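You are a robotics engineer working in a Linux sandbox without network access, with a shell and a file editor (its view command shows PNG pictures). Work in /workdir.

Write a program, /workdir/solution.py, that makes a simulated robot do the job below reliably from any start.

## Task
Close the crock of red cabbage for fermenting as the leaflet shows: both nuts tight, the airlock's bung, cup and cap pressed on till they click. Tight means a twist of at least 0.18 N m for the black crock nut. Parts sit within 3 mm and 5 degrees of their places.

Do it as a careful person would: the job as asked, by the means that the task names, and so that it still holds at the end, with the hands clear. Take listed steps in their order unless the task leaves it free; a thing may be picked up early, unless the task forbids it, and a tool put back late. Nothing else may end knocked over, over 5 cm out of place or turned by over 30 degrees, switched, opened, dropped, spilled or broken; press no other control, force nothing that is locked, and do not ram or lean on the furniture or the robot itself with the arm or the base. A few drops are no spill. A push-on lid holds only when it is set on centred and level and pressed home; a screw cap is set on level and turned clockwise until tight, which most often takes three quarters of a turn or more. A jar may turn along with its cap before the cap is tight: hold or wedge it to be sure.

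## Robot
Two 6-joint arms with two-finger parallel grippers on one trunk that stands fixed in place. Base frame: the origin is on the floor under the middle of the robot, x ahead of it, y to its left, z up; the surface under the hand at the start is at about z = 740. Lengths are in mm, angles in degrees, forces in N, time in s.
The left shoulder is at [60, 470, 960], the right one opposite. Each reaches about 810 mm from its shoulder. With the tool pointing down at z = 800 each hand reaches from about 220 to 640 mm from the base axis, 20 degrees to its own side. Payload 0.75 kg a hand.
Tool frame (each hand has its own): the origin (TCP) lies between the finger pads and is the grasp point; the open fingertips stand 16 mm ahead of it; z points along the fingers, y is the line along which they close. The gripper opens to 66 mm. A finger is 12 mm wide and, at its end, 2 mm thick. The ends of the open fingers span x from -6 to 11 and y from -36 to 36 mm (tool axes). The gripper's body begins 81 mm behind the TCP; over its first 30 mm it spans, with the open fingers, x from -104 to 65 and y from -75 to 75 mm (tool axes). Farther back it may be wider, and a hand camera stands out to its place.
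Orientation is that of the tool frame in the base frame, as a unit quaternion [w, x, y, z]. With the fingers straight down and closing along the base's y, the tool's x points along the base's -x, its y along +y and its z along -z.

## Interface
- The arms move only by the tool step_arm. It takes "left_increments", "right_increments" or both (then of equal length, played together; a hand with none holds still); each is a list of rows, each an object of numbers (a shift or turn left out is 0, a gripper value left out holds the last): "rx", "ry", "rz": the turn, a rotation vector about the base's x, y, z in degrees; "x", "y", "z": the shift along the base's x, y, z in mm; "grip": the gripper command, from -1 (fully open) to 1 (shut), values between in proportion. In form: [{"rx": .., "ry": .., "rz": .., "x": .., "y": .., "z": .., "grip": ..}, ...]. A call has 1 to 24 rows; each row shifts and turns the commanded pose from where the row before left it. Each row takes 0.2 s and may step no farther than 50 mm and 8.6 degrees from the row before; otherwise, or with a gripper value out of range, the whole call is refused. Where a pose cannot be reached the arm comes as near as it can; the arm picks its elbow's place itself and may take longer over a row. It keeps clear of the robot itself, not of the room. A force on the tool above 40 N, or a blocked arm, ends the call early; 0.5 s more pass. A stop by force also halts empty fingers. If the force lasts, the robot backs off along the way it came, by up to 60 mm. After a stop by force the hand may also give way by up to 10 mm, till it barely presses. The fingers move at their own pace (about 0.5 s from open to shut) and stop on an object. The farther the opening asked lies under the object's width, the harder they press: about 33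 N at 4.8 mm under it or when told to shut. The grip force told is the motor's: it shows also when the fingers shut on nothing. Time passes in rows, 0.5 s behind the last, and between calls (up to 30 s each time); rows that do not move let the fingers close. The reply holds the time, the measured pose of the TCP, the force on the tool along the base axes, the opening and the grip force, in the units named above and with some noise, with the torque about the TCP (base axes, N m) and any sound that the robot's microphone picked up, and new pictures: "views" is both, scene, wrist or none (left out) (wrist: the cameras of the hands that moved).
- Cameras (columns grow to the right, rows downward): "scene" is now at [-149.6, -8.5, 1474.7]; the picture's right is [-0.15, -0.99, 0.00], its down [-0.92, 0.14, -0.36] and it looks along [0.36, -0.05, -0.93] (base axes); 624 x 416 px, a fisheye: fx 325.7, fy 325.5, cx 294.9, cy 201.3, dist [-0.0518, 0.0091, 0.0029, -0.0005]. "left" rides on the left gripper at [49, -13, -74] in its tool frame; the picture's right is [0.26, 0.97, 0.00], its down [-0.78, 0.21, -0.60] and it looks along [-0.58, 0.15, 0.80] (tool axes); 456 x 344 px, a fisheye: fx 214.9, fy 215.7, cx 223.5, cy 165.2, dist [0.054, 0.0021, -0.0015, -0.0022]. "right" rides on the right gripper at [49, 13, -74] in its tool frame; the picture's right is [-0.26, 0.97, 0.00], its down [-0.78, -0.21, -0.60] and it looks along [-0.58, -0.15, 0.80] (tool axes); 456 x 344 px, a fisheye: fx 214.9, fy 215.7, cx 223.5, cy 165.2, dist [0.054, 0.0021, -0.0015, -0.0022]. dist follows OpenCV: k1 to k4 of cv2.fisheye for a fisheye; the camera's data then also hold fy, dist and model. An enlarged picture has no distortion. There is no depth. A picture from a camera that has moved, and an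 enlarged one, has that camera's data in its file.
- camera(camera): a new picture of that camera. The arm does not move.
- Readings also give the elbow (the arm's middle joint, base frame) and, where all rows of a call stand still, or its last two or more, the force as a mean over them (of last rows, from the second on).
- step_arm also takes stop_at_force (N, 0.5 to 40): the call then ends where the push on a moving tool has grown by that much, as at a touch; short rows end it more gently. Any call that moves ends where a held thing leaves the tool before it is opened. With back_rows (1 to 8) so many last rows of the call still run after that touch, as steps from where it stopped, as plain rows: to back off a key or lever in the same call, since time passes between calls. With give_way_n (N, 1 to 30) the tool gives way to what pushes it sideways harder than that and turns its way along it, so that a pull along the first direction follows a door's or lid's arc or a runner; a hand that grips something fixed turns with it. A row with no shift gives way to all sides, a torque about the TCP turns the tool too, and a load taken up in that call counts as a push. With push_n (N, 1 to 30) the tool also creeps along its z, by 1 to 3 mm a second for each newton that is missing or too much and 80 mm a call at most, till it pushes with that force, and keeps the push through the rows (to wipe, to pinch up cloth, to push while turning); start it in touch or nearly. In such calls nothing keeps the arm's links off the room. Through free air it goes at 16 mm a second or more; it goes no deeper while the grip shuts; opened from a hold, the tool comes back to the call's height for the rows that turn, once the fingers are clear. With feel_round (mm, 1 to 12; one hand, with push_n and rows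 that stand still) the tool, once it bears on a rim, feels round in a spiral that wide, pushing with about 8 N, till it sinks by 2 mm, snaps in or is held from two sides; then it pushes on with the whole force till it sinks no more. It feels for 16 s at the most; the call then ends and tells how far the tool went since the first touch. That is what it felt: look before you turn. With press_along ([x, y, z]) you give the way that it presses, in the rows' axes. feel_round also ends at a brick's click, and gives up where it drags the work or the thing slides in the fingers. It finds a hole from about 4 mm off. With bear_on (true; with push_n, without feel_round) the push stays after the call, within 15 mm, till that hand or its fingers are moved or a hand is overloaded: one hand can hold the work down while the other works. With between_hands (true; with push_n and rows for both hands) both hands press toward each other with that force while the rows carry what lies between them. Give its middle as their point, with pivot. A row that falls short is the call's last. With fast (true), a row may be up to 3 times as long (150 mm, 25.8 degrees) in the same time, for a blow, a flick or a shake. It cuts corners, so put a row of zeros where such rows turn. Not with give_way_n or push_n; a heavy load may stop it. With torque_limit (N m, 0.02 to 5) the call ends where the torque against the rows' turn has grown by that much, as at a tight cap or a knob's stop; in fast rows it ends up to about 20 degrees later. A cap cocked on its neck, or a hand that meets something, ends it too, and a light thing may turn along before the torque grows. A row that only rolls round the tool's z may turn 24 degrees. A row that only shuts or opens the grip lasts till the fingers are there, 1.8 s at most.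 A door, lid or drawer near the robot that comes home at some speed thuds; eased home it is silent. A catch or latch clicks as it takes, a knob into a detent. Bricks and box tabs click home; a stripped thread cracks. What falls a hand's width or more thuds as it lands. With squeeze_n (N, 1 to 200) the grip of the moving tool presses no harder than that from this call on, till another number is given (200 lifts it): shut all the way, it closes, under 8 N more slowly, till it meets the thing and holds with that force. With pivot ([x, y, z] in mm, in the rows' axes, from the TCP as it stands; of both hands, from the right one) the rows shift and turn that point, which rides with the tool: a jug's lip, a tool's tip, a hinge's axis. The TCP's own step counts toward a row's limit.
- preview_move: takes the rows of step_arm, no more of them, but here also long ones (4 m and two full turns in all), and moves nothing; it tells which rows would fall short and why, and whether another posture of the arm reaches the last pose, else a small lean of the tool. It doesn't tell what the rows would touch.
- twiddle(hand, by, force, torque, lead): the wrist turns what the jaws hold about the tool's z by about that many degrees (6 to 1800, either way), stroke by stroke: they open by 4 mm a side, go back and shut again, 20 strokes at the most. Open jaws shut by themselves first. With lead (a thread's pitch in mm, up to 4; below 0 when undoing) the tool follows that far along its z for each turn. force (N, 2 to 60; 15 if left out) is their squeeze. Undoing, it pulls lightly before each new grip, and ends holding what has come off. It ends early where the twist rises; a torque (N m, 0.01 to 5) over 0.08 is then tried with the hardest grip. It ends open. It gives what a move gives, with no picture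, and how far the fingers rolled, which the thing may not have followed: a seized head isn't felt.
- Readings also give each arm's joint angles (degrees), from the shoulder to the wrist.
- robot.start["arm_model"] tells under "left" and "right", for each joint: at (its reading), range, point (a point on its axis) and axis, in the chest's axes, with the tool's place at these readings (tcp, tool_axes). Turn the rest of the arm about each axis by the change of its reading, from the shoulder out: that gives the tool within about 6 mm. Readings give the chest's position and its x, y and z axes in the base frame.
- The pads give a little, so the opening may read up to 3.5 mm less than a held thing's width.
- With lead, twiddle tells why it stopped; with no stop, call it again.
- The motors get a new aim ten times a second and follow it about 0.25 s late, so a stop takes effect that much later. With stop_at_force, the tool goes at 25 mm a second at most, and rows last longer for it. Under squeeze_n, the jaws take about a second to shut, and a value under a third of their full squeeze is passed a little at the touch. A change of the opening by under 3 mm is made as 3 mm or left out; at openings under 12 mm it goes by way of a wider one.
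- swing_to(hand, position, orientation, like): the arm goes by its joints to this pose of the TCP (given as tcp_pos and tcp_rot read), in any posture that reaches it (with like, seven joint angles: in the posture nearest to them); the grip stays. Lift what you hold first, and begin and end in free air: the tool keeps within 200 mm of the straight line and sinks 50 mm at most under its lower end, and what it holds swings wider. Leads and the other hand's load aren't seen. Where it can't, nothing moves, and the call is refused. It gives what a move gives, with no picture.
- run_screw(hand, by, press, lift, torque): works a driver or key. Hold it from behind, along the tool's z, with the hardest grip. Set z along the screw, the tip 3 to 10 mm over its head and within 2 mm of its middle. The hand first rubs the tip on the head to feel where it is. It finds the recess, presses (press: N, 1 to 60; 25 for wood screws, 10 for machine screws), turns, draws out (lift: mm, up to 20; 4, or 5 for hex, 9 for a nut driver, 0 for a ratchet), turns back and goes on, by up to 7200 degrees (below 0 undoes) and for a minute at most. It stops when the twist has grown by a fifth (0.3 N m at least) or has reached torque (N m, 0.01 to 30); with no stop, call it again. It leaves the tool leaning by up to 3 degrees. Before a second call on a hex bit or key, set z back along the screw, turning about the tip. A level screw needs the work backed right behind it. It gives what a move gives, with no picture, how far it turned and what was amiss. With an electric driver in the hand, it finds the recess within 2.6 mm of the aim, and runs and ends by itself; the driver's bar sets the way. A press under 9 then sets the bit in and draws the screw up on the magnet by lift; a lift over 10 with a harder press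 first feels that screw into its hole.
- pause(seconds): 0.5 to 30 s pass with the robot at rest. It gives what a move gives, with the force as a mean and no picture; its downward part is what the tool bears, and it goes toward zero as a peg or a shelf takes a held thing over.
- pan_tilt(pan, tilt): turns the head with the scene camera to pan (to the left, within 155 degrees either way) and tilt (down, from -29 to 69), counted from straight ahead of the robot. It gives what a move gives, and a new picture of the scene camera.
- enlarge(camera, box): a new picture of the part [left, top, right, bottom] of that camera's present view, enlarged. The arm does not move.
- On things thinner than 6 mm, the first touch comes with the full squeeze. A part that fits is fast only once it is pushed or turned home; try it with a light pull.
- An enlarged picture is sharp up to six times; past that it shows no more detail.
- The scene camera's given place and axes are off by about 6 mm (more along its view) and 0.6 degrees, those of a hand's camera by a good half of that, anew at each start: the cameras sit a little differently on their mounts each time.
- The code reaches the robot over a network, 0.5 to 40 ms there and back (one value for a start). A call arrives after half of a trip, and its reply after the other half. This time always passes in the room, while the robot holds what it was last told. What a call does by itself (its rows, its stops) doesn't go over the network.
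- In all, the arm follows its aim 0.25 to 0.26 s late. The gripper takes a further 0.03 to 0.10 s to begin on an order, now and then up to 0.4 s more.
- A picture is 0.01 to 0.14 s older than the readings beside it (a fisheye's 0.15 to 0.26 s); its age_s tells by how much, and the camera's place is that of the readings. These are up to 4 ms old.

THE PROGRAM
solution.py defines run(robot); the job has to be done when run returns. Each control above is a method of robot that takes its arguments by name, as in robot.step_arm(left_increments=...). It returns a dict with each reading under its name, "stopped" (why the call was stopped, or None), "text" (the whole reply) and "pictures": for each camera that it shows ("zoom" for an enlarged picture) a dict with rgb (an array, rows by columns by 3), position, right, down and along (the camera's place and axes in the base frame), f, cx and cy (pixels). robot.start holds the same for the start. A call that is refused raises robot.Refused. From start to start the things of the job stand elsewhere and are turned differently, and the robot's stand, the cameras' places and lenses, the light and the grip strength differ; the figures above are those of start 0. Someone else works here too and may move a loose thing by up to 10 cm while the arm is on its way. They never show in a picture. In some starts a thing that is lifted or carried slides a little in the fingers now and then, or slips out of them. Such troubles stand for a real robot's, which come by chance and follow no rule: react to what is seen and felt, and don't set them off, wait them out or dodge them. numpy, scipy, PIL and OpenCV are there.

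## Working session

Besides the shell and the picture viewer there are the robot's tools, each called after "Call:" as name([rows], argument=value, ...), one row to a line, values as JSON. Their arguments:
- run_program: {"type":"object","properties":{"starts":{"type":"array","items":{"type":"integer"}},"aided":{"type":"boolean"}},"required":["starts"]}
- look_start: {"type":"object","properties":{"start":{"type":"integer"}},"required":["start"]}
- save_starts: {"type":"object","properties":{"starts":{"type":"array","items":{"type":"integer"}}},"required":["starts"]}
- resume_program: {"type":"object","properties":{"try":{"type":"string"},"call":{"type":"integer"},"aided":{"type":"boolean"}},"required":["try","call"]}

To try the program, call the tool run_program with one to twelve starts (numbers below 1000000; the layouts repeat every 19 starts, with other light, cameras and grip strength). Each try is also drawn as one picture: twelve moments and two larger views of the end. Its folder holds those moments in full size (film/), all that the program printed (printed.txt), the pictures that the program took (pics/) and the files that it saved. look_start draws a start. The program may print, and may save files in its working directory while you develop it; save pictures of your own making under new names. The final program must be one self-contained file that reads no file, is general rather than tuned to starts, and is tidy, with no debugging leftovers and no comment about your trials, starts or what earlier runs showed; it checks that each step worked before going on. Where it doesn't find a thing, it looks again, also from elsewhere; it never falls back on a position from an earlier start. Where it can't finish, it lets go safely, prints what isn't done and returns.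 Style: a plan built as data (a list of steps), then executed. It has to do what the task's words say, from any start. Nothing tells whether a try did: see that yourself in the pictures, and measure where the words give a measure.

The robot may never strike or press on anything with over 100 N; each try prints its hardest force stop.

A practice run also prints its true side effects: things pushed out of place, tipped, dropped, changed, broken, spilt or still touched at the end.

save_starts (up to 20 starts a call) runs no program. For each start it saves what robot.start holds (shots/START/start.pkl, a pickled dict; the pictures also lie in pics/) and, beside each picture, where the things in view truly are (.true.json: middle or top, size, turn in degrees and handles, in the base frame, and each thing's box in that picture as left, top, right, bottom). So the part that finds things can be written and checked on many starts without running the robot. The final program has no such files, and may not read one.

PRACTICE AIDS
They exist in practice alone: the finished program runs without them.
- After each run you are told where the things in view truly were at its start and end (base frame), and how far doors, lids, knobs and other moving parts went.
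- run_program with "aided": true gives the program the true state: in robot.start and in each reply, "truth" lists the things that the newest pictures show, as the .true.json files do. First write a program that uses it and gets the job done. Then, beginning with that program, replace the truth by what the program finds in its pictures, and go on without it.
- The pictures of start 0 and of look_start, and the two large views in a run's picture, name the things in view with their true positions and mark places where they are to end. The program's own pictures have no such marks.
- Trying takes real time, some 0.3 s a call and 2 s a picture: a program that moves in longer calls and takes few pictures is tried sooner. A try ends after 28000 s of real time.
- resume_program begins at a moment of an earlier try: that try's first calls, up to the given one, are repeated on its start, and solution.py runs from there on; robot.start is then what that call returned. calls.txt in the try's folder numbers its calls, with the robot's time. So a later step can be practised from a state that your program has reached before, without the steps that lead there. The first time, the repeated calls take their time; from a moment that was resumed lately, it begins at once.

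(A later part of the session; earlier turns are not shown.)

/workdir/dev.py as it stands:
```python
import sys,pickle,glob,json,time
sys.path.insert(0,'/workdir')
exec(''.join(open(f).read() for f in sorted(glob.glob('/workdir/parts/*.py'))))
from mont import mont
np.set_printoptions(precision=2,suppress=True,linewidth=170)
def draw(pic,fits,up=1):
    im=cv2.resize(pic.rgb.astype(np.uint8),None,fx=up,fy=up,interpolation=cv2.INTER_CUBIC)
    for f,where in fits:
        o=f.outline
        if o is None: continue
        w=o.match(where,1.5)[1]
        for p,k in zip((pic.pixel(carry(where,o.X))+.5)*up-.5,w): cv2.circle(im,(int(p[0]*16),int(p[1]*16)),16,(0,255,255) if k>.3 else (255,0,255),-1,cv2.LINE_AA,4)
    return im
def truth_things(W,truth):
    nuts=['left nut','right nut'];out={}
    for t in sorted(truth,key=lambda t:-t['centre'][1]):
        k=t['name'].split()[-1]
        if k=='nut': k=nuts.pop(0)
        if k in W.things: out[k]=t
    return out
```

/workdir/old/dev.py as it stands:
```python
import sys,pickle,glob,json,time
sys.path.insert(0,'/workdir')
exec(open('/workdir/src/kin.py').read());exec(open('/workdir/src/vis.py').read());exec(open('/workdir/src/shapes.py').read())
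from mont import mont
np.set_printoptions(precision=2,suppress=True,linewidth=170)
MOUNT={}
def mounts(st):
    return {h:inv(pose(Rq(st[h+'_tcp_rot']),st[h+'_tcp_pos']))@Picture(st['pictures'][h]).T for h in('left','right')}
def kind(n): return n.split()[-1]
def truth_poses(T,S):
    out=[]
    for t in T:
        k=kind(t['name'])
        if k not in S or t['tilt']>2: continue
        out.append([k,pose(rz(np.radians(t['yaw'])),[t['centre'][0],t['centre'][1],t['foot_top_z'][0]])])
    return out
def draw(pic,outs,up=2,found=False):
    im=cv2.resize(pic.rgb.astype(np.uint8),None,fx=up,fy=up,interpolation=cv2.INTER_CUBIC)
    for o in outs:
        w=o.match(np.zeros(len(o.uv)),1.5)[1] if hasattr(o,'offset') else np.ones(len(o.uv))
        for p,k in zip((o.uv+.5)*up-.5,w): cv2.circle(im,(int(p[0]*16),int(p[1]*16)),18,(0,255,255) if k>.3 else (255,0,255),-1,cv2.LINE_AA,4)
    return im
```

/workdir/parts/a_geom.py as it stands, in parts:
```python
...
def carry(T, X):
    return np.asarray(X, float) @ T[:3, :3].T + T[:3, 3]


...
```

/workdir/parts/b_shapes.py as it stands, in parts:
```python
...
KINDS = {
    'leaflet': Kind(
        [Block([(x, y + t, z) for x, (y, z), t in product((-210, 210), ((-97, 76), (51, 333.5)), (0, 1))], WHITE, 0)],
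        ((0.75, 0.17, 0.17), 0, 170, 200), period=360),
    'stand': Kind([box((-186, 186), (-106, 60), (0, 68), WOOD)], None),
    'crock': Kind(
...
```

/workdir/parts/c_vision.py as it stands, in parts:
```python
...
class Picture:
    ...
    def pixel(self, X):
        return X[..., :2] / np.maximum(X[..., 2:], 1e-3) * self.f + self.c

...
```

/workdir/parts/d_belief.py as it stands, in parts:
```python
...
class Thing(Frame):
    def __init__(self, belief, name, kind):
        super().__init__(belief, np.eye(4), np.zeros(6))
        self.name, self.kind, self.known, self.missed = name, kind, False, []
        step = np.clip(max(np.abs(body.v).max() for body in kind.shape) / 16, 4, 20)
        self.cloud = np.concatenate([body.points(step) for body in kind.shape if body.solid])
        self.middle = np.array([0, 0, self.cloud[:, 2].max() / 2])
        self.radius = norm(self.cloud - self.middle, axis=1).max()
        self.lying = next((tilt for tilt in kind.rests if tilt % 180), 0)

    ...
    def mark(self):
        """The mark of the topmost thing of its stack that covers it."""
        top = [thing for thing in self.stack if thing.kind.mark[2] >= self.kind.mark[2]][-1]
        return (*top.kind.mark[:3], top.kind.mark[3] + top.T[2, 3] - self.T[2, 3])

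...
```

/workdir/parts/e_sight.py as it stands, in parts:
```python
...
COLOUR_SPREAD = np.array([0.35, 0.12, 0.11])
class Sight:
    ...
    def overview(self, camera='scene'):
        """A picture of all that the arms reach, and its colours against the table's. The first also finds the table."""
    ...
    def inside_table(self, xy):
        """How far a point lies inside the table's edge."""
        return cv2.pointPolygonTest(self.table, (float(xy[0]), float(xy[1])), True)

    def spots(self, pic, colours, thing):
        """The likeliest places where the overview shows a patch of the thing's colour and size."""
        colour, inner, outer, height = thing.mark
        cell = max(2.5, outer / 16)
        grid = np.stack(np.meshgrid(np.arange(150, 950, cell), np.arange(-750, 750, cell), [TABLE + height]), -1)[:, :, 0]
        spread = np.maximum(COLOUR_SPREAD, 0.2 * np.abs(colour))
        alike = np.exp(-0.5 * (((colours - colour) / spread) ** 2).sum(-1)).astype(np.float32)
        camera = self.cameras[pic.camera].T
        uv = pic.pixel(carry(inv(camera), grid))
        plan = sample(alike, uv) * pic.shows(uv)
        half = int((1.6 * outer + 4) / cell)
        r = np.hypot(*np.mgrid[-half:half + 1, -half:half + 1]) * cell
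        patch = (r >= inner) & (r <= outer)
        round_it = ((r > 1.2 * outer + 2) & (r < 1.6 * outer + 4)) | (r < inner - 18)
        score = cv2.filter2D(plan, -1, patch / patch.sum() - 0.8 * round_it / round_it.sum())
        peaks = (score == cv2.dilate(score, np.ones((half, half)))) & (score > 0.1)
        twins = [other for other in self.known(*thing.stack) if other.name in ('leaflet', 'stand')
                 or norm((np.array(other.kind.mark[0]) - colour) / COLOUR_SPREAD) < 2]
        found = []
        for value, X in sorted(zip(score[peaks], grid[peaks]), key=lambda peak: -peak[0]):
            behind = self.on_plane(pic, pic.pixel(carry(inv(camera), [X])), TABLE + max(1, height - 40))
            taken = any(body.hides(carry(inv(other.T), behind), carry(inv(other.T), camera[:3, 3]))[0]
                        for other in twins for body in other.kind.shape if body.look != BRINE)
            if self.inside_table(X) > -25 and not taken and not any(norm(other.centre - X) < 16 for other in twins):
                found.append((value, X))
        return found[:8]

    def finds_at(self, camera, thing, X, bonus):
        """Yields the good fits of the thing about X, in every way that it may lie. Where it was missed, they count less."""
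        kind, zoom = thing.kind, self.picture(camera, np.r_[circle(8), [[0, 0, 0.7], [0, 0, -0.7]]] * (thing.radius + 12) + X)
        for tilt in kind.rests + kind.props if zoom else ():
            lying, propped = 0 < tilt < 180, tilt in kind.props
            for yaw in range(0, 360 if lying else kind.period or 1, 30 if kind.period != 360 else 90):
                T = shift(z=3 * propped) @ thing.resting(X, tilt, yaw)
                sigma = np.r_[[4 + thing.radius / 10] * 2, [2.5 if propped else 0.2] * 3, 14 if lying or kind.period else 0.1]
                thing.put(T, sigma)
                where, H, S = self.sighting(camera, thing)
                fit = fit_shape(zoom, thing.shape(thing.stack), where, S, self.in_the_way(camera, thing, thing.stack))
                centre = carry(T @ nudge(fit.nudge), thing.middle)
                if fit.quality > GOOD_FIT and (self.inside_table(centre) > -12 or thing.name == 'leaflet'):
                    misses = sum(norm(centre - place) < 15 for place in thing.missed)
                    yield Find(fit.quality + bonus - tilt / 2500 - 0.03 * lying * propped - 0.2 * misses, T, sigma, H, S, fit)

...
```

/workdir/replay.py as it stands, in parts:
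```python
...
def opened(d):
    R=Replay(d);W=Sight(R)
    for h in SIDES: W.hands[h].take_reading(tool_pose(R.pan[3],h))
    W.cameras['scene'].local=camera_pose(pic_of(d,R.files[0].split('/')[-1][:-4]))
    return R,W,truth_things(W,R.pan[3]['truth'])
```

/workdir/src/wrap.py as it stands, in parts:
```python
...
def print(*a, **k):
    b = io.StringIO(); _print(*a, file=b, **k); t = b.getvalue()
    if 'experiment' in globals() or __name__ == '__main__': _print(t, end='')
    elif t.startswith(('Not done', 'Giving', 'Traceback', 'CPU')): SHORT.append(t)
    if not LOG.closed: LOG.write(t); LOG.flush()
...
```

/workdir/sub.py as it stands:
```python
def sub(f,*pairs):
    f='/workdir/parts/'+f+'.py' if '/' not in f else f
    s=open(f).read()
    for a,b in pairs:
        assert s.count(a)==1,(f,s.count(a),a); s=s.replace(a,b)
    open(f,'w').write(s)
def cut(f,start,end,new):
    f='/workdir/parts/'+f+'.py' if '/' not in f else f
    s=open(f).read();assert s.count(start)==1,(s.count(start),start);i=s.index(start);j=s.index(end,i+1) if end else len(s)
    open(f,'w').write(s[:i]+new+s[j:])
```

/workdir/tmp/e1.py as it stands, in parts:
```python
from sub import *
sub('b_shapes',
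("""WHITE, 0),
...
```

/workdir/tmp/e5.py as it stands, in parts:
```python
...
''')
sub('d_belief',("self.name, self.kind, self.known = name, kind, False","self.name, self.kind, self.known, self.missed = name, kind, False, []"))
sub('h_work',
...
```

Call:
run_program(starts=[1004,16,1023,1042,18,1006,1013,1001], aided=true)

```text
start 1004: the program ran to its end; ended at 31 s after 31 calls; force stops 0; side effects: none; picture: runs/045_start1004/film.png
truly, at the start (base frame, mm): red cabbage crock middle [483.0, 53.0, 806.0], turned -91.0 degrees; cabbage press middle [346.0, 326.0, 761.0], turned -2.0 degrees; crock weight middle [331.0, 199.0, 752.0], turned -101.0 degrees; crock gasket middle [508.0, 302.0, 744.0], turned -90.0 degrees; crock lid middle [497.0, -149.0, 754.0], turned 0.0 degrees; airlock float middle [433.0, -274.0, 759.0], turned 102.0 degrees; black crock nut middle [324.0, -1.0, 749.0], turned 157.0 degrees; black crock nut middle [265.0, 18.0, 749.0], turned 171.0 degrees; airlock bung middle [327.0, -137.0, 752.0], turned -90.0 degrees; airlock cup middle [311.0, 98.0, 760.0], turned -84.0 degrees; airlock cap middle [297.0, -199.0, 750.0], turned -101.0 degrees; airlock holder middle [310.0, -75.0, 750.0], turned -90.0 degrees; fermenting crock leaflet middle [694.0, 76.0, 943.0], turned -89.0 degrees
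truly, at the end (base frame, mm): red cabbage crock middle [483.0, 53.0, 806.0], turned -91.0 degrees; cabbage press middle [346.0, 326.0, 761.0], turned -2.0 degrees; crock weight middle [331.0, 199.0, 752.0], turned -101.0 degrees; crock gasket middle [508.0, 302.0, 744.0], turned -90.0 degrees; crock lid middle [497.0, -149.0, 754.0], turned 0.0 degrees; airlock float middle [433.0, -274.0, 759.0], turned 102.0 degrees; black crock nut middle [324.0, -1.0, 749.0], turned 157.0 degrees; black crock nut middle [265.0, 18.0, 749.0], turned 171.0 degrees; airlock bung middle [327.0, -137.0, 752.0], turned -90.0 degrees; airlock cup middle [311.0, 98.0, 760.0], turned -84.0 degrees; airlock cap middle [297.0, -199.0, 750.0], turned -101.0 degrees
   vs truth: crock [-1, 5, 0] t0/0; press [2, 8, 0] t0/0; weight [0, 6, 0] t0/0; gasket [2, 7, 0] t0/0; lid [-3, 5, 0] t0/0; float [-2, 6, 0] t0/0; nut [-2, 6, 0] t0/0; nut [-1, 6, 0] t0/0; bung [-2, 6, 0] t0/0; cup [-2, 6, 0] t85/85; cap [-3, 5, 0] t0/0; holder [-2, 6, 0] t0/0
CPU 18 s

start 16: the program ran to its end; ended at 29 s after 29 calls; force stops 0; side effects: none; picture: runs/045_start16/film.png
truly, at the start (base frame, mm): red cabbage crock middle [483.0, 53.0, 806.0], turned -91.0 degrees; cabbage press middle [346.0, 326.0, 761.0], turned -2.0 degrees; crock weight middle [331.0, 199.0, 752.0], turned -101.0 degrees; crock gasket middle [508.0, 302.0, 744.0], turned -90.0 degrees; crock lid middle [497.0, -149.0, 754.0], turned 0.0 degrees; airlock float middle [433.0, -274.0, 759.0], turned 102.0 degrees; black crock nut middle [324.0, -1.0, 749.0], turned 157.0 degrees; black crock nut middle [265.0, 18.0, 749.0], turned 171.0 degrees; airlock bung middle [327.0, -137.0, 752.0], turned -90.0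 degrees; airlock cup middle [311.0, 98.0, 760.0], turned -84.0 degrees; airlock cap middle [297.0, -199.0, 750.0], turned -101.0 degrees; airlock holder middle [310.0, -75.0, 750.0], turned -90.0 degrees; fermenting crock leaflet middle [694.0, 76.0, 943.0], turned -89.0 degrees
truly, at the end (base frame, mm): red cabbage crock middle [483.0, 53.0, 806.0], turned -91.0 degrees; cabbage press middle [346.0, 326.0, 761.0], turned -2.0 degrees; crock weight middle [331.0, 199.0, 752.0], turned -101.0 degrees; crock gasket middle [508.0, 302.0, 744.0], turned -90.0 degrees; crock lid middle [497.0, -149.0, 754.0], turned 0.0 degrees; airlock float middle [433.0, -274.0, 759.0], turned 102.0 degrees; black crock nut middle [324.0, -1.0, 749.0], turned 157.0 degrees; black crock nut middle [265.0, 18.0, 749.0], turned 171.0 degrees; airlock bung middle [327.0, -137.0, 752.0], turned -90.0 degrees; airlock cup middle [311.0, 98.0, 760.0], turned -84.0 degrees; airlock cap middle [297.0, -199.0, 750.0], turned -101.0 degrees
   vs truth: crock [0, 3, 0] t0/0; press [1, 5, 0] t0/0; weight [0, 3, 0] t0/0; gasket [1, 5, 0] t0/0; lid [-1, 3, 0] t0/0; float [0, 2, 0] t0/0; nut [-1, 3, 0] t0/0; nut [-1, 3, 0] t0/0; bung [-1, 2, 0] t0/0; cup [-1, 2, 0] t85/85; cap [-1, 2, 0] t0/0; holder [-1, 2, 0] t0/0
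CPU 15 s

start 1023: the program ran to its end; ended at 30 s after 31 calls; force stops 0; side effects: none; picture: runs/045_start1023/film.png
truly, at the start (base frame, mm): red cabbage crock middle [483.0, 53.0, 806.0], turned -91.0 degrees; cabbage press middle [346.0, 326.0, 761.0], turned -2.0 degrees; crock weight middle [331.0, 199.0, 752.0], turned -101.0 degrees; crock gasket middle [508.0, 302.0, 744.0], turned -90.0 degrees; crock lid middle [497.0, -149.0, 754.0], turned 0.0 degrees; airlock float middle [433.0, -274.0, 759.0], turned 102.0 degrees; black crock nut middle [324.0, -1.0, 749.0], turned 157.0 degrees; black crock nut middle [265.0, 18.0, 749.0], turned 171.0 degrees; airlock bung middle [327.0, -137.0, 752.0], turned -90.0 degrees; airlock cup middle [311.0, 98.0, 760.0], turned -84.0 degrees; airlock cap middle [297.0, -199.0, 750.0], turned -101.0 degrees; airlock holder middle [310.0, -75.0, 750.0], turned -90.0 degrees; fermenting crock leaflet middle [694.0, 76.0, 943.0], turned -89.0 degrees
truly, at the end (base frame, mm): red cabbage crock middle [483.0, 53.0, 806.0], turned -91.0 degrees; cabbage press middle [346.0, 326.0, 761.0], turned -2.0 degrees; crock weight middle [331.0, 199.0, 752.0], turned -101.0 degrees; crock gasket middle [508.0, 302.0, 744.0], turned -90.0 degrees; crock lid middle [497.0, -149.0, 754.0], turned 0.0 degrees; airlock float middle [433.0, -274.0, 759.0], turned 102.0 degrees; black crock nut middle [324.0, -1.0, 749.0], turned 157.0 degrees; black crock nut middle [265.0, 18.0, 749.0], turned 171.0 degrees; airlock bung middle [327.0, -137.0, 752.0], turned -90.0 degrees; airlock cup middle [311.0, 98.0, 760.0], turned -84.0 degrees; airlock cap middle [297.0, -199.0, 750.0], turned -101.0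 degrees
   vs truth: crock [-3, 0, 0] t0/0; press [-1, 3, 0] t0/0; weight [-2, 1, 0] t0/0; gasket [-1, 1, 0] t0/0; lid [-4, 0, 0] t0/0; float [-3, 0, 0] t0/0; nut [-4, 1, 0] t0/0; nut [-3, 1, 0] t0/0; bung [-4, 0, 0] t0/0; cup [-4, 0, 0] t85/85; cap [-4, 0, 0] t0/0; holder [-4, 0, 0] t0/0
CPU 17 s

start 1042: the program ran to its end; ended at 29 s after 31 calls; force stops 0; side effects: none; picture: runs/045_start1042/film.png
truly, at the start (base frame, mm): red cabbage crock middle [483.0, 53.0, 806.0], turned -91.0 degrees; cabbage press middle [346.0, 326.0, 761.0], turned -2.0 degrees; crock weight middle [331.0, 199.0, 752.0], turned -101.0 degrees; crock gasket middle [508.0, 302.0, 744.0], turned -90.0 degrees; crock lid middle [497.0, -149.0, 754.0], turned 0.0 degrees; airlock float middle [433.0, -274.0, 759.0], turned 102.0 degrees; black crock nut middle [324.0, 0.0, 749.0], turned 157.0 degrees; black crock nut middle [265.0, 18.0, 749.0], turned 171.0 degrees; airlock bung middle [327.0, -137.0, 752.0], turned -90.0 degrees; airlock cup middle [311.0, 98.0, 760.0], turned -84.0 degrees; airlock cap middle [297.0, -199.0, 750.0], turned -101.0 degrees; airlock holder middle [310.0, -75.0, 750.0], turned -90.0 degrees; fermenting crock leaflet middle [694.0, 76.0, 943.0], turned -89.0 degrees; light switch rocker middle [784.0, -150.0, 1193.0], turned to 7.0 degrees (shut -7.0, open 7.0)
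truly, at the end (base frame, mm): red cabbage crock middle [483.0, 53.0, 806.0], turned -91.0 degrees; cabbage press middle [346.0, 326.0, 761.0], turned -2.0 degrees; crock weight middle [331.0, 199.0, 752.0], turned -101.0 degrees; crock gasket middle [508.0, 302.0, 744.0], turned -90.0 degrees; crock lid middle [497.0, -149.0, 754.0], turned 0.0 degrees; airlock float middle [433.0, -274.0, 759.0], turned 102.0 degrees; black crock nut middle [324.0, 0.0, 749.0], turned 157.0 degrees; black crock nut middle [265.0, 18.0, 749.0], turned 171.0 degrees; airlock bung middle [327.0, -137.0, 752.0], turned -90.0 degrees; airlock cup middle [311.0, 98.0, 760.0], turned -84.0 degrees; airlock cap middle [297.0, -199.0, 750.0], turned -101.0 degrees
truly, parts that move: light switch rocker turns from -7 (shut) to 7 (open) degrees: 7 at the start, 7 to 7 on the way, 7 at the end
   vs truth: crock [-2, 5, 0] t0/0; press [-1, 7, 0] t0/0; weight [-2, 4, 0] t0/0; gasket [-1, 6, 0] t0/0; lid [-2, 4, 0] t0/0; float [0, 4, 0] t0/0; nut [-2, 4, 0] t0/0; nut [-2, 4, 0] t0/0; bung [-2, 4, 0] t0/0; cup [-3, 4, 0] t85/85; cap [-2, 3, 0] t0/0; holder [-2, 4, 0] t0/0; rocker UNKNOWN
CPU 17 s

start 18: the program ran to its end; ended at 31 s after 37 calls; force stops 0; side effects: none; picture: runs/045_start18/film.png
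truly, at the start (base frame, mm): red cabbage crock middle [522.0, 6.0, 806.0], turned -89.0 degrees; cabbage press middle [368.0, 311.0, 761.0], turned 119.0 degrees; crock weight middle [327.0, 156.0, 752.0], turned 173.0 degrees; crock gasket middle [558.0, 252.0, 744.0], turned -90.0 degrees; crock lid middle [547.0, -226.0, 754.0], turned 2.0 degrees; airlock float middle [391.0, -197.0, 759.0], turned -87.0 degrees; black crock nut middle [359.0, 90.0, 749.0], turned 173.0 degrees; black crock nut middle [325.0, 17.0, 749.0], turned -82.0 degrees; airlock bung middle [400.0, -42.0, 752.0], turned 111.0 degrees; airlock cup middle [318.0, -56.0, 760.0], turned -143.0 degrees; airlock cap middle [342.0, -270.0, 750.0], turned 166.0 degrees; airlock holder middle [360.0, -125.0, 750.0], turned -90.0 degrees; fermenting crock leaflet middle [732.0, 17.0, 943.0], turned -88.0 degrees; light switch rocker middle [834.0, -200.0, 1193.0], turned to 7.0 degrees (shut -7.0, open 7.0)
truly, at the end (base frame, mm): red cabbage crock middle [522.0, 6.0, 806.0], turned -89.0 degrees; cabbage press middle [368.0, 311.0, 761.0], turned 119.0 degrees; crock weight middle [327.0, 156.0, 752.0], turned 173.0 degrees; crock gasket middle [558.0, 252.0, 744.0], turned -90.0 degrees; crock lid middle [547.0, -226.0, 754.0], turned 2.0 degrees; airlock float middle [391.0, -197.0, 759.0], turned -87.0 degrees; black crock nut middle [359.0, 90.0, 749.0], turned 173.0 degrees; black crock nut middle [325.0, 17.0, 749.0], turned -82.0 degrees; airlock bung middle [400.0, -42.0, 752.0], turned 111.0 degrees; airlock cup middle [318.0, -56.0, 760.0], turned -143.0 degrees; airlock cap middle [342.0, -270.0, 750.0], turned 166.0 degrees
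truly, parts that move: light switch rocker turns from -7 (shut) to 7 (open) degrees: 7 at the start, 7 to 7 on the way, 7 at the end
   vs truth: crock [4, -9, 0] t0/0; press [9, -6, 0] t0/0; weight [5, -7, 0] t0/0; gasket [8, -9, 0] t0/0; lid [1, -11, 0] t0/0; float [2, -9, 0] t0/0; nut [4, -7, 0] t0/0; nut [3, -7, 0] t0/0; bung [3, -8, 0] t0/0; cup [3, -7, 0] t85/85; cap [0, -9, 1] t0/0; holder [2, -8, 0] t0/0; rocker UNKNOWN
CPU 19 s

start 1006: the program ran to its end; ended at 27 s after 28 calls; force stops 0; side effects: none; picture: runs/045_start1006/film.png
truly, at the start (base frame, mm): red cabbage crock middle [522.0, 6.0, 806.0], turned -89.0 degrees; cabbage press middle [368.0, 311.0, 761.0], turned 119.0 degrees; crock weight middle [327.0, 156.0, 752.0], turned 173.0 degrees; crock gasket middle [558.0, 252.0, 744.0], turned -90.0 degrees; crock lid middle [547.0, -226.0, 754.0], turned 2.0 degrees; airlock float middle [391.0, -197.0, 759.0], turned -87.0 degrees; black crock nut middle [359.0, 90.0, 749.0], turned 173.0 degrees; black crock nut middle [325.0, 17.0, 749.0], turned -82.0 degrees; airlock bung middle [400.0, -42.0, 752.0], turned 111.0 degrees; airlock cup middle [318.0, -56.0, 760.0], turned -143.0 degrees; airlock cap middle [342.0, -270.0, 750.0], turned 166.0 degrees; airlock holder middle [360.0, -125.0, 750.0], turned -90.0 degrees; fermenting crock leaflet middle [732.0, 17.0, 943.0], turned -88.0 degrees
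truly, at the end (base frame, mm): red cabbage crock middle [522.0, 6.0, 806.0], turned -89.0 degrees; cabbage press middle [368.0, 311.0, 761.0], turned 119.0 degrees; crock weight middle [327.0, 156.0, 752.0], turned 173.0 degrees; crock gasket middle [558.0, 252.0, 744.0], turned -90.0 degrees; crock lid middle [547.0, -226.0, 754.0], turned 2.0 degrees; airlock float middle [391.0, -197.0, 759.0], turned -87.0 degrees; black crock nut middle [359.0, 90.0, 749.0], turned 173.0 degrees; black crock nut middle [325.0, 17.0, 749.0], turned -82.0 degrees; airlock bung middle [400.0, -42.0, 752.0], turned 111.0 degrees; airlock cup middle [318.0, -56.0, 760.0], turned -143.0 degrees; airlock cap middle [342.0, -270.0, 750.0], turned 166.0 degrees
   vs truth: crock [0, -1, 0] t0/0; press [1, -1, 0] t0/0; weight [0, -2, 0] t0/0; gasket [0, -1, 0] t0/0; lid [2, -2, 0] t0/0; float [2, -3, 0] t0/0; nut [0, -2, 0] t0/0; nut [0, -2, 0] t0/0; bung [0, -2, 0] t0/0; cup [0, -2, 0] t85/85; cap [2, -3, 1] t0/0; holder [1, -2, 0] t0/0
CPU 16 s

start 1013: the program ran to its end; ended at 28 s after 30 calls; force stops 0; side effects: none; picture: runs/045_start1013/film.png
truly, at the start (base frame, mm): red cabbage crock middle [473.0, 79.0, 806.0], turned -92.0 degrees; cabbage press middle [342.0, 331.0, 761.0], turned -88.0 degrees; crock weight middle [329.0, 195.0, 752.0], turned -45.0 degrees; crock gasket middle [519.0, 290.0, 744.0], turned -95.0 degrees; crock lid middle [497.0, -151.0, 754.0], turned -7.0 degrees; airlock float middle [349.0, -213.0, 759.0], turned -175.0 degrees; black crock nut middle [340.0, 115.0, 749.0], turned -4.0 degrees; black crock nut middle [265.0, -9.0, 749.0], turned 102.0 degrees; airlock bung middle [330.0, 30.0, 752.0], turned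 -169.0 degrees; airlock cup middle [315.0, -145.0, 776.0], turned -67.0 degrees; airlock cap middle [282.0, -221.0, 750.0], turned 83.0 degrees; airlock holder middle [315.0, -145.0, 750.0], turned -67.0 degrees; fermenting crock leaflet middle [678.0, 77.0, 943.0], turned -89.0 degrees
truly, at the end (base frame, mm): red cabbage crock middle [473.0, 79.0, 806.0], turned -92.0 degrees; cabbage press middle [342.0, 331.0, 761.0], turned -88.0 degrees; crock weight middle [329.0, 195.0, 752.0], turned -45.0 degrees; crock gasket middle [519.0, 290.0, 744.0], turned -95.0 degrees; crock lid middle [497.0, -151.0, 754.0], turned -7.0 degrees; airlock float middle [349.0, -213.0, 759.0], turned -175.0 degrees; black crock nut middle [340.0, 115.0, 749.0], turned -4.0 degrees; black crock nut middle [265.0, -9.0, 749.0], turned 102.0 degrees; airlock bung middle [330.0, 30.0, 752.0], turned -169.0 degrees; airlock cup middle [315.0, -145.0, 776.0], turned -67.0 degrees; airlock cap middle [282.0, -221.0, 750.0], turned 83.0 degrees
   vs truth: crock [2, 7, 0] t0/0; press [3, 9, 0] t0/0; weight [2, 8, 0] t0/0; gasket [3, 8, 0] t0/0; lid [-1, 6, 0] t0/0; float [1, 6, 0] t0/0; nut [1, 7, 0] t0/0; nut [0, 7, 0] t0/0; bung [1, 7, 0] t0/0; cup [5, 6, -4] t3/0; cap [0, 7, 1] t0/0; holder [1, 7, 0] t0/0
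CPU 15 s

start 1001: the program ran to its end; ended at 31 s after 31 calls; force stops 0; side effects: none; picture: runs/045_start1001/film.png
truly, at the start (base frame, mm): red cabbage crock middle [474.0, 141.0, 806.0], turned -93.0 degrees; cabbage press middle [344.0, 382.0, 761.0], turned -90.0 degrees; crock weight middle [335.0, 254.0, 752.0], turned -83.0 degrees; crock gasket middle [504.0, 355.0, 744.0], turned 94.0 degrees; crock lid middle [502.0, -134.0, 754.0], turned 0.0 degrees; airlock float middle [276.0, -72.0, 759.0], turned 37.0 degrees; black crock nut middle [338.0, 163.0, 749.0], turned -70.0 degrees; black crock nut middle [269.0, 257.0, 749.0], turned 63.0 degrees; airlock bung middle [348.0, 110.0, 752.0], turned -93.0 degrees; airlock cup middle [324.0, 11.0, 776.0], turned -91.0 degrees; airlock cap middle [316.0, -154.0, 750.0], turned -6.0 degrees; airlock holder middle [324.0, 11.0, 750.0], turned -91.0 degrees; fermenting crock leaflet middle [685.0, 123.0, 943.0], turned -92.0 degrees
truly, at the end (base frame, mm): red cabbage crock middle [474.0, 141.0, 806.0], turned -93.0 degrees; cabbage press middle [344.0, 382.0, 761.0], turned -90.0 degrees; crock weight middle [335.0, 254.0, 752.0], turned -83.0 degrees; crock gasket middle [504.0, 355.0, 744.0], turned 94.0 degrees; crock lid middle [502.0, -134.0, 754.0], turned 0.0 degrees; airlock float middle [276.0, -72.0, 759.0], turned 37.0 degrees; black crock nut middle [338.0, 163.0, 749.0], turned -70.0 degrees; black crock nut middle [269.0, 257.0, 749.0], turned 63.0 degrees; airlock bung middle [348.0, 110.0, 752.0], turned -93.0 degrees; airlock cup middle [324.0, 11.0, 776.0], turned -91.0 degrees; airlock cap middle [316.0, -154.0, 750.0], turned -6.0 degrees
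   vs truth: crock [-3, 0, 0] t0/0; press [0, 3, 0] t0/0; weight [-2, 1, 0] t0/0; gasket [0, 1, 0] t0/0; lid [-5, 0, 0] t0/0; float [-4, 0, 0] t0/0; nut [-3, 1, 0] t0/0; nut [-2, 1, 0] t0/0; bung [-3, 0, 0] t0/0; cup [1, 0, -4] t3/0; cap [-4, 0, 0] t0/0; holder [-4, 0, 0] t0/0
CPU 17 s
```

```bash
cd /workdir && for s in 1004 1023 18 1001; do echo == $s; cat runs/045_start$s/spots.txt | grep -v ">>" | cut -c9-; done
```

```text
== 1004
scene leaflet #0 0.18 merit 0.85 q 0.80 sup 141 [691.  87. 912.] 0
scene crock #0 0.43 merit 0.90 q 0.77 sup 224 [488.  66. 801.] 0
scene lid #0 0.65 merit 1.00 q 0.80 sup 135 [ 500. -140.  747.] 0
scene press #0 0.44 merit 0.97 q 0.84 sup 69 [348. 336. 760.] 0
scene gasket #0 0.49 merit 1.05 q 0.90 sup 175 [511. 311. 744.] 0
scene weight #0 0.68 merit 1.09 q 0.88 sup 52 [329. 205. 756.] 0
scene cap #0 0.66 merit 1.09 q 0.89 sup 42 [ 298. -193.  748.] 0
scene bung #0 0.62 merit 1.00 q 0.82 sup 32 [ 329. -131.  749.] 0
scene left nut #0 0.61 merit 0.95 q 0.77 sup 27 [326.   5. 746.] 0
scene left nut #1 0.60 merit 0.89 q 0.71 sup 24 [268.  25. 745.] 0
scene right nut #0 0.60 merit 0.89 q 0.71 sup 24 [268.  25. 746.] 0
scene float #3 0.50 merit 0.95 q 0.80 sup 34 [ 435. -269.  757.] 0
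scene cup #0 0.76 merit 1.06 q 0.87 sup 62 [311. 103. 759.] 85
scene holder #1 0.36 merit 0.87 q 0.76 sup 50 [311. -70. 745.] 0

== 1023
scene leaflet #0 0.38 merit 0.90 q 0.78 sup 127 [695.  74. 908.] 0
scene crock #0 0.82 merit 0.99 q 0.75 sup 220 [487.  60. 800.] 0
scene lid #0 0.70 merit 1.03 q 0.82 sup 135 [ 498. -145.  747.] 0
scene press #0 0.88 merit 1.11 q 0.85 sup 71 [346. 332. 758.] 0
scene gasket #0 0.59 merit 1.10 q 0.92 sup 179 [507. 306. 744.] 0
scene weight #0 0.68 merit 1.12 q 0.92 sup 54 [325. 200. 757.] 0
scene cap #0 0.66 merit 1.09 q 0.89 sup 40 [ 294. -198.  749.] 0
scene bung #0 0.59 merit 0.99 q 0.81 sup 32 [ 325. -136.  749.] 0
scene left nut #0 0.63 merit 0.97 q 0.78 sup 28 [321.   1. 748.] 0
scene left nut #1 0.62 merit 0.89 q 0.70 sup 24 [263.  20. 747.] 0
scene right nut #0 0.62 merit 0.89 q 0.70 sup 24 [263.  20. 747.] 0
scene float #3 0.51 merit 0.95 q 0.80 sup 33 [ 431. -275.  756.] 0
scene cup #0 0.77 merit 1.09 q 0.89 sup 63 [309.  98. 759.] 85
scene holder #1 0.49 merit 0.84 q 0.69 sup 46 [308. -76. 746.] 0

== 18
scene crock #0 0.69 merit 0.96 q 0.76 sup 213 [526.  -9. 803.] 0
scene lid #0 0.67 merit 1.09 q 0.89 sup 135 [ 549. -239.  752.] 0
scene press #0 0.75 merit 1.03 q 0.80 sup 69 [379. 306. 758.] 0
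scene gasket #0 0.55 merit 1.08 q 0.92 sup 184 [567. 243. 746.] 0
scene weight #0 0.67 merit 1.13 q 0.93 sup 58 [328. 148. 759.] 0
scene cap #0 0.68 merit 1.11 q 0.91 sup 39 [ 342. -278.  751.] 0
scene bung #0 0.67 merit 1.01 q 0.81 sup 32 [405. -50. 749.] 0
scene left nut #0 0.61 merit 0.95 q 0.77 sup 26 [365.  83. 749.] 0
scene left nut #1 0.59 merit 0.94 q 0.77 sup 27 [329.  10. 748.] 0
scene right nut #0 0.59 merit 0.95 q 0.77 sup 27 [329.  10. 749.] 0
scene float #0 0.56 merit 0.97 q 0.80 sup 35 [ 393. -206.  758.] 0
scene cup #0 0.70 merit 1.07 q 0.90 sup 69 [320. -63. 761.] 85
scene holder #7 0.44 merit 1.01 q 0.88 sup 58 [ 364. -133.  747.] 0

scene leaflet #0 0.37 merit 0.70 q 0.59 sup 97 [732.   4. 913.] 0
== 1001
scene leaflet #0 0.30 merit 0.94 q 0.86 sup 143 [680. 110. 915.] 0
scene crock #0 0.84 merit 0.98 q 0.73 sup 206 [477. 145. 800.] 0
scene lid #0 0.71 merit 1.05 q 0.84 sup 141 [ 500. -135.  747.] 0
scene press #0 0.84 merit 1.06 q 0.80 sup 64 [348. 386. 758.] 0
scene gasket #0 0.54 merit 1.06 q 0.90 sup 169 [507. 356. 744.] 0
scene weight #0 0.66 merit 1.10 q 0.90 sup 51 [331. 252. 758.] 0
scene weight #2 0.40 merit 0.53 q 0.44 sup 25 [314.  -1. 766.] 90
scene cap #0 0.69 merit 1.11 q 0.90 sup 42 [ 313. -154.  750.] 0
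scene bung #0 0.64 merit 0.94 q 0.75 sup 31 [349. 111. 747.] 0
scene left nut #0 0.64 merit 0.97 q 0.78 sup 25 [271. 259. 747.] 0
scene left nut #1 0.59 merit 0.87 q 0.69 sup 22 [340. 165. 745.] 0
scene right nut #0 0.59 merit 0.87 q 0.69 sup 23 [340. 165. 745.] 0
scene float #1 0.60 merit 0.61 q 0.47 sup 21 [315.   6. 752.] 90
scene float #2 0.60 merit 0.93 q 0.75 sup 35 [274. -72. 758.] 0
scene cup #0 0.80 merit 0.94 q 0.70 sup 43 [329.  11. 768.] 0
scene holder #0 0.10 merit 0.95 q 0.92 sup 45 [323.  10. 750.] 0
```

```bash
cd /workdir && cat > tmp/r2.py <<'EOF'
from replay import *
import sys
ims=[]
for d in sorted(glob.glob('/workdir/runs/045_*')+glob.glob('/workdir/runs/041_*')):
    R,W,TT=opened(d)
    pic,col=W.overview()
    th=W.things['leaflet']
    sp=W.spots(pic,col,th)
    c=np.array(TT['leaflet']['centre'])
    print(d[14:],c[:2],[(round(float(v),2),*(X[:2]-c[:2]).round(0).astype(int).tolist()) for v,X in sp][:5])
    if '045_start18' in d or '045_start1004' in d:
        alike=np.exp(-0.5*(((col-KINDS['leaflet'].mark[0])/COLOUR_SPREAD)**2).sum(-1))
        ims.append(np.hstack([pic.rgb[...,::-1],np.dstack([alike]*3)*255]))
cv2.imwrite('/workdir/tmp/m.jpg',np.clip(np.vstack(ims),0,255).astype(np.uint8))
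EOF
./py tmp/r2.py
```

```text
Traceback (most recent call last):
  File "/workdir/tmp/r2.py", line 9, in <module>
    c=np.array(TT['leaflet']['centre'])
               ~~^^^^^^^^^^^
KeyError: 'leaflet'
```

View /workdir/tmp/m.jpg

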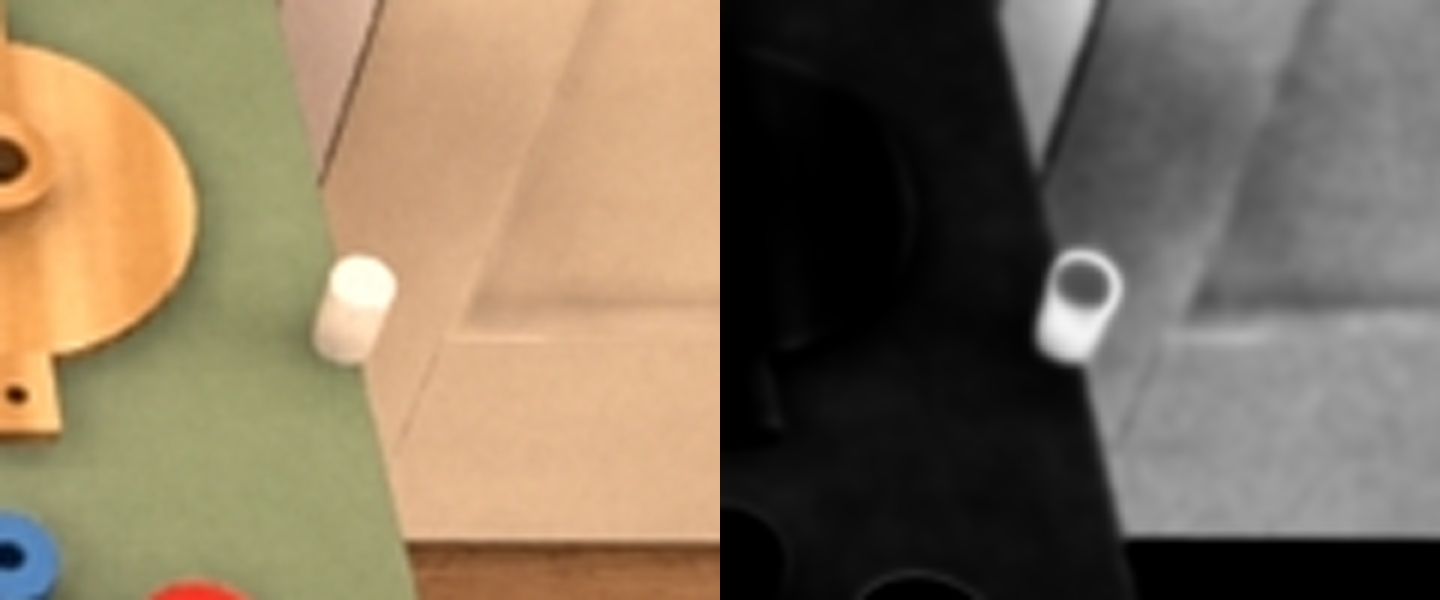

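```bash
cd /workdir && sed -i "s/c=np.array(TT\['leaflet'\]\['centre'\])/c=np.array([t for l in R.L for t in l[3].get('truth') or [] if t['name'].endswith('leaflet')][:1][0]['centre']) if any(t['name'].endswith('leaflet') for l in R.L for t in l[3].get('truth') or []) else np.array([732,17,0.])/" tmp/r2.py && ./py tmp/r2.py
```

```text
041_start1000 [766. -35.] []
041_start1003 [729.  20.] [(0.22, -69, -5)]
041_start1004 [694.  76.] [(0.18, 62, -50)]
041_start1007 [748.  29.] [(0.29, -77, 7)]
041_start1008 [739.  24.] [(0.42, -68, 2)]
041_start1012 [729. -30.] [(0.17, -80, 2)]
041_start1013 [678.  77.] [(0.38, -60, 23)]
041_start1016 [687. 177.] [(0.29, -80, -3)]
041_start1018 [729. -30.] [(0.41, -58, 34)]
041_start1019 [766. -35.] [(0.26, -95, -3)]
041_start13 [685. 123.] [(0.21, 60, -55)]
041_start18 [732.  17.] []
045_start1001 [685. 123.] [(0.3, -57, -12)]
045_start1004 [694.  76.] [(0.18, 51, -50)]
045_start1006 [732.  17.] [(0.3, -72, 9)]
045_start1013 [678.  77.] [(0.38, -60, 23)]
045_start1023 [694.  76.] [(0.38, -66, -8)]
045_start1042 [694.  76.] [(0.4, -76, -8)]
045_start16 [694.  76.] [(0.37, -76, 13)]
045_start18 [732.  17.] []
```

View /workdir/tmp/m.jpg

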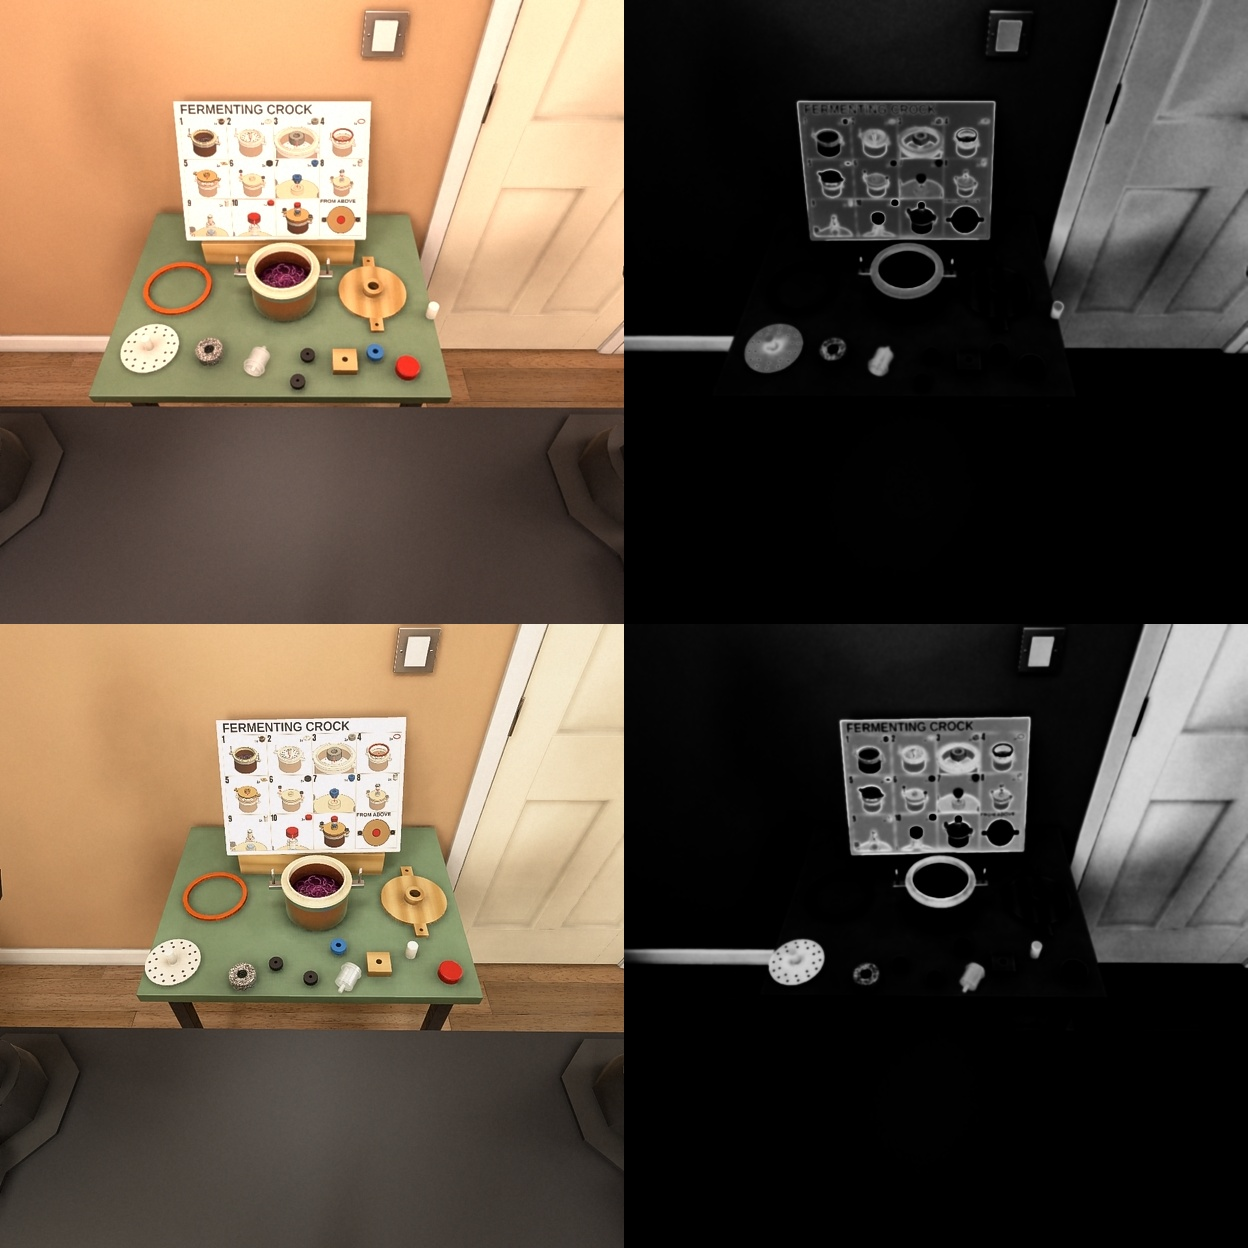

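```bash
cd /workdir && cat > tmp/e6.py <<'EOF'
from sub import *
sub('b_shapes',("((0.75, 0.17, 0.17), 0, 170, 200)","((0.85, 0.17, 0.17), 0, 215, 200)"))
sub('e_sight',("np.arange(150, 950, cell)","np.arange(150, 900 + 2 * outer, cell)"))
EOF
./py tmp/e6.py; ./py tmp/r2.py
```

```text
041_start1000 [766. -35.] []
041_start1003 [729.  20.] [(0.23, -1, -4)]
041_start1004 [694.  76.] [(0.16, -20, 7)]
041_start1007 [748.  29.] []
041_start1008 [739.  24.] [(0.41, -25, 5)]
041_start1012 [729. -30.] []
041_start1013 [678.  77.] [(0.41, 36, 6)]
041_start1016 [687. 177.] [(0.29, 14, -13)]
041_start1018 [729. -30.] []
041_start1019 [766. -35.] [(0.24, 110, -30)]
041_start13 [685. 123.] [(0.2, -11, 0)]
041_start18 [732.  17.] [(0.28, -4, -14)]
045_start1001 [685. 123.] [(0.32, -11, -13)]
045_start1004 [694.  76.] [(0.16, -20, 7)]
045_start1006 [732.  17.] []
045_start1013 [678.  77.] [(0.41, 36, 6)]
045_start1023 [694.  76.] []
045_start1042 [694.  76.] []
045_start16 [694.  76.] [(0.37, 20, -6)]
045_start18 [732.  17.] [(0.27, -4, -14)]
```

```bash
cd /workdir && cat > tmp/e7.py <<'EOF'
from sub import *
sub('d_belief',("        self.lying = next(","        self.overhang = 150 if name == 'leaflet' else 12\n        self.lying = next("))
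sub('e_sight',("self.inside_table(X) > -25 and not taken and not any(norm(other.centre - X) < 16 for other in twins):",
"self.inside_table(X) > -thing.overhang - 13 and not taken and all(norm(other.centre - X) > 16 for other in twins):"),
("(self.inside_table(centre) > -12 or thing.name == 'leaflet'):","self.inside_table(centre) > -thing.overhang:"))
EOF
./py tmp/e7.py; ./py tmp/r2.py
```

```text
041_start1000 [766. -35.] [(0.25, 123, -30)]
041_start1003 [729.  20.] [(0.23, -1, -4)]
041_start1004 [694.  76.] [(0.16, -20, 7)]
041_start1007 [748.  29.] [(0.25, 128, -26)]
041_start1008 [739.  24.] [(0.42, 164, -22), (0.41, -25, 5)]
041_start1012 [729. -30.] [(0.16, 120, -35)]
041_start1013 [678.  77.] [(0.41, 36, 6)]
041_start1016 [687. 177.] [(0.29, 14, -13)]
041_start1018 [729. -30.] [(0.37, 174, -35)]
041_start1019 [766. -35.] [(0.24, 110, -30), (0.22, -226, -460)]
041_start13 [685. 123.] [(0.2, -11, 0)]
041_start18 [732.  17.] [(0.28, -4, -14)]
045_start1001 [685. 123.] [(0.32, -11, -13)]
045_start1004 [694.  76.] [(0.16, -20, 7)]
045_start1006 [732.  17.] [(0.29, 144, -28)]
045_start1013 [678.  77.] [(0.41, 36, 6)]
045_start1023 [694.  76.] [(0.38, 128, -20)]
045_start1042 [694.  76.] [(0.39, 128, -20)]
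045_start16 [694.  76.] [(0.37, 20, -6)]
045_start18 [732.  17.] [(0.27, -4, -14)]
```

```bash
cd /workdir && sed -i "s/((0.85, 0.17, 0.17), 0, 215, 200)/((0.85, 0.17, 0.17), 0, 250, 255)/" parts/b_shapes.py && ./py tmp/r2.py
```

```text
041_start1000 [766. -35.] [(0.24, -22, 35), (0.22, -85, -371)]
041_start1003 [729.  20.] [(0.23, 15, 11)]
041_start1004 [694.  76.] [(0.17, 3, 33)]
041_start1007 [748.  29.] [(0.27, -4, 18), (0.13, -129, -513)]
041_start1008 [739.  24.] [(0.49, 5, 23)]
041_start1012 [729. -30.] [(0.15, -16, 30), (0.11, -48, -376)]
041_start1013 [678.  77.] [(0.44, -12, 32)]
041_start1016 [687. 177.] [(0.29, -53, 10)]
041_start1018 [729. -30.] [(0.41, 15, 14)]
041_start1019 [766. -35.] [(0.22, -22, 35), (0.18, -241, -434)]
041_start13 [685. 123.] [(0.18, 12, 33)]
041_start18 [732.  17.] [(0.27, -4, 14), (0.21, -51, -423)]
045_start1001 [685. 123.] [(0.34, -4, 18)]
045_start1004 [694.  76.] [(0.16, 18, 33)]
045_start1006 [732.  17.] [(0.32, -4, 30)]
045_start1013 [678.  77.] [(0.44, -12, 32)]
045_start1023 [694.  76.] [(0.42, 3, 18)]
045_start1042 [694.  76.] [(0.43, 3, 18)]
045_start16 [694.  76.] [(0.4, -28, 18)]
045_start18 [732.  17.] [(0.27, -4, 14), (0.21, -113, -486)]
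```

```bash
cd /workdir && cat > tmp/r3.py <<'EOF'
from replay import *
out=[]
for d in sorted(glob.glob('/workdir/runs/045_*')+glob.glob('/workdir/runs/041_*')):
    R,W,TT=opened(d)
    pic,col=W.overview()
    th=W.things['leaflet']
    v,X=W.spots(pic,col,th)[0]
    uv=pic.pixel(carry(inv(W.cameras['scene'].T),[X]))[0].astype(int)
    p=col[uv[1]-45:uv[1]+45,uv[0]-65:uv[0]+65].reshape(-1,3)
    p=p[p[:,0]>np.median(p[:,0])]
    out.append(np.median(p,0));print(d[14:],out[-1],round(v,2))
print(np.mean(out,0),np.std(out,0))
EOF
./py tmp/r3.py
```

```text
041_start1000 [0.67 0.08 0.3 ] 0.24
041_start1003 [0.58 0.09 0.3 ] 0.23
041_start1004 [ 0.61 -0.    0.29] 0.17
041_start1007 [0.46 0.12 0.23] 0.27
041_start1008 [0.72 0.12 0.22] 0.49
041_start1012 [0.49 0.07 0.3 ] 0.15
041_start1013 [0.73 0.1  0.22] 0.44
041_start1016 [0.65 0.09 0.27] 0.29
041_start1018 [0.59 0.13 0.17] 0.41
041_start1019 [0.57 0.07 0.26] 0.22
041_start13 [0.7  0.04 0.34] 0.18
041_start18 [0.65 0.1  0.29] 0.27
045_start1001 [0.72 0.1  0.28] 0.34
045_start1004 [ 0.61 -0.    0.29] 0.16
045_start1006 [0.62 0.08 0.25] 0.32
045_start1013 [0.73 0.1  0.22] 0.44
045_start1023 [0.67 0.1  0.22] 0.42
045_start1042 [0.62 0.18 0.23] 0.43
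045_start16 [0.67 0.1  0.23] 0.4
045_start18 [0.64 0.1  0.29] 0.27
[0.63 0.09 0.26] [0.07 0.04 0.04]
```

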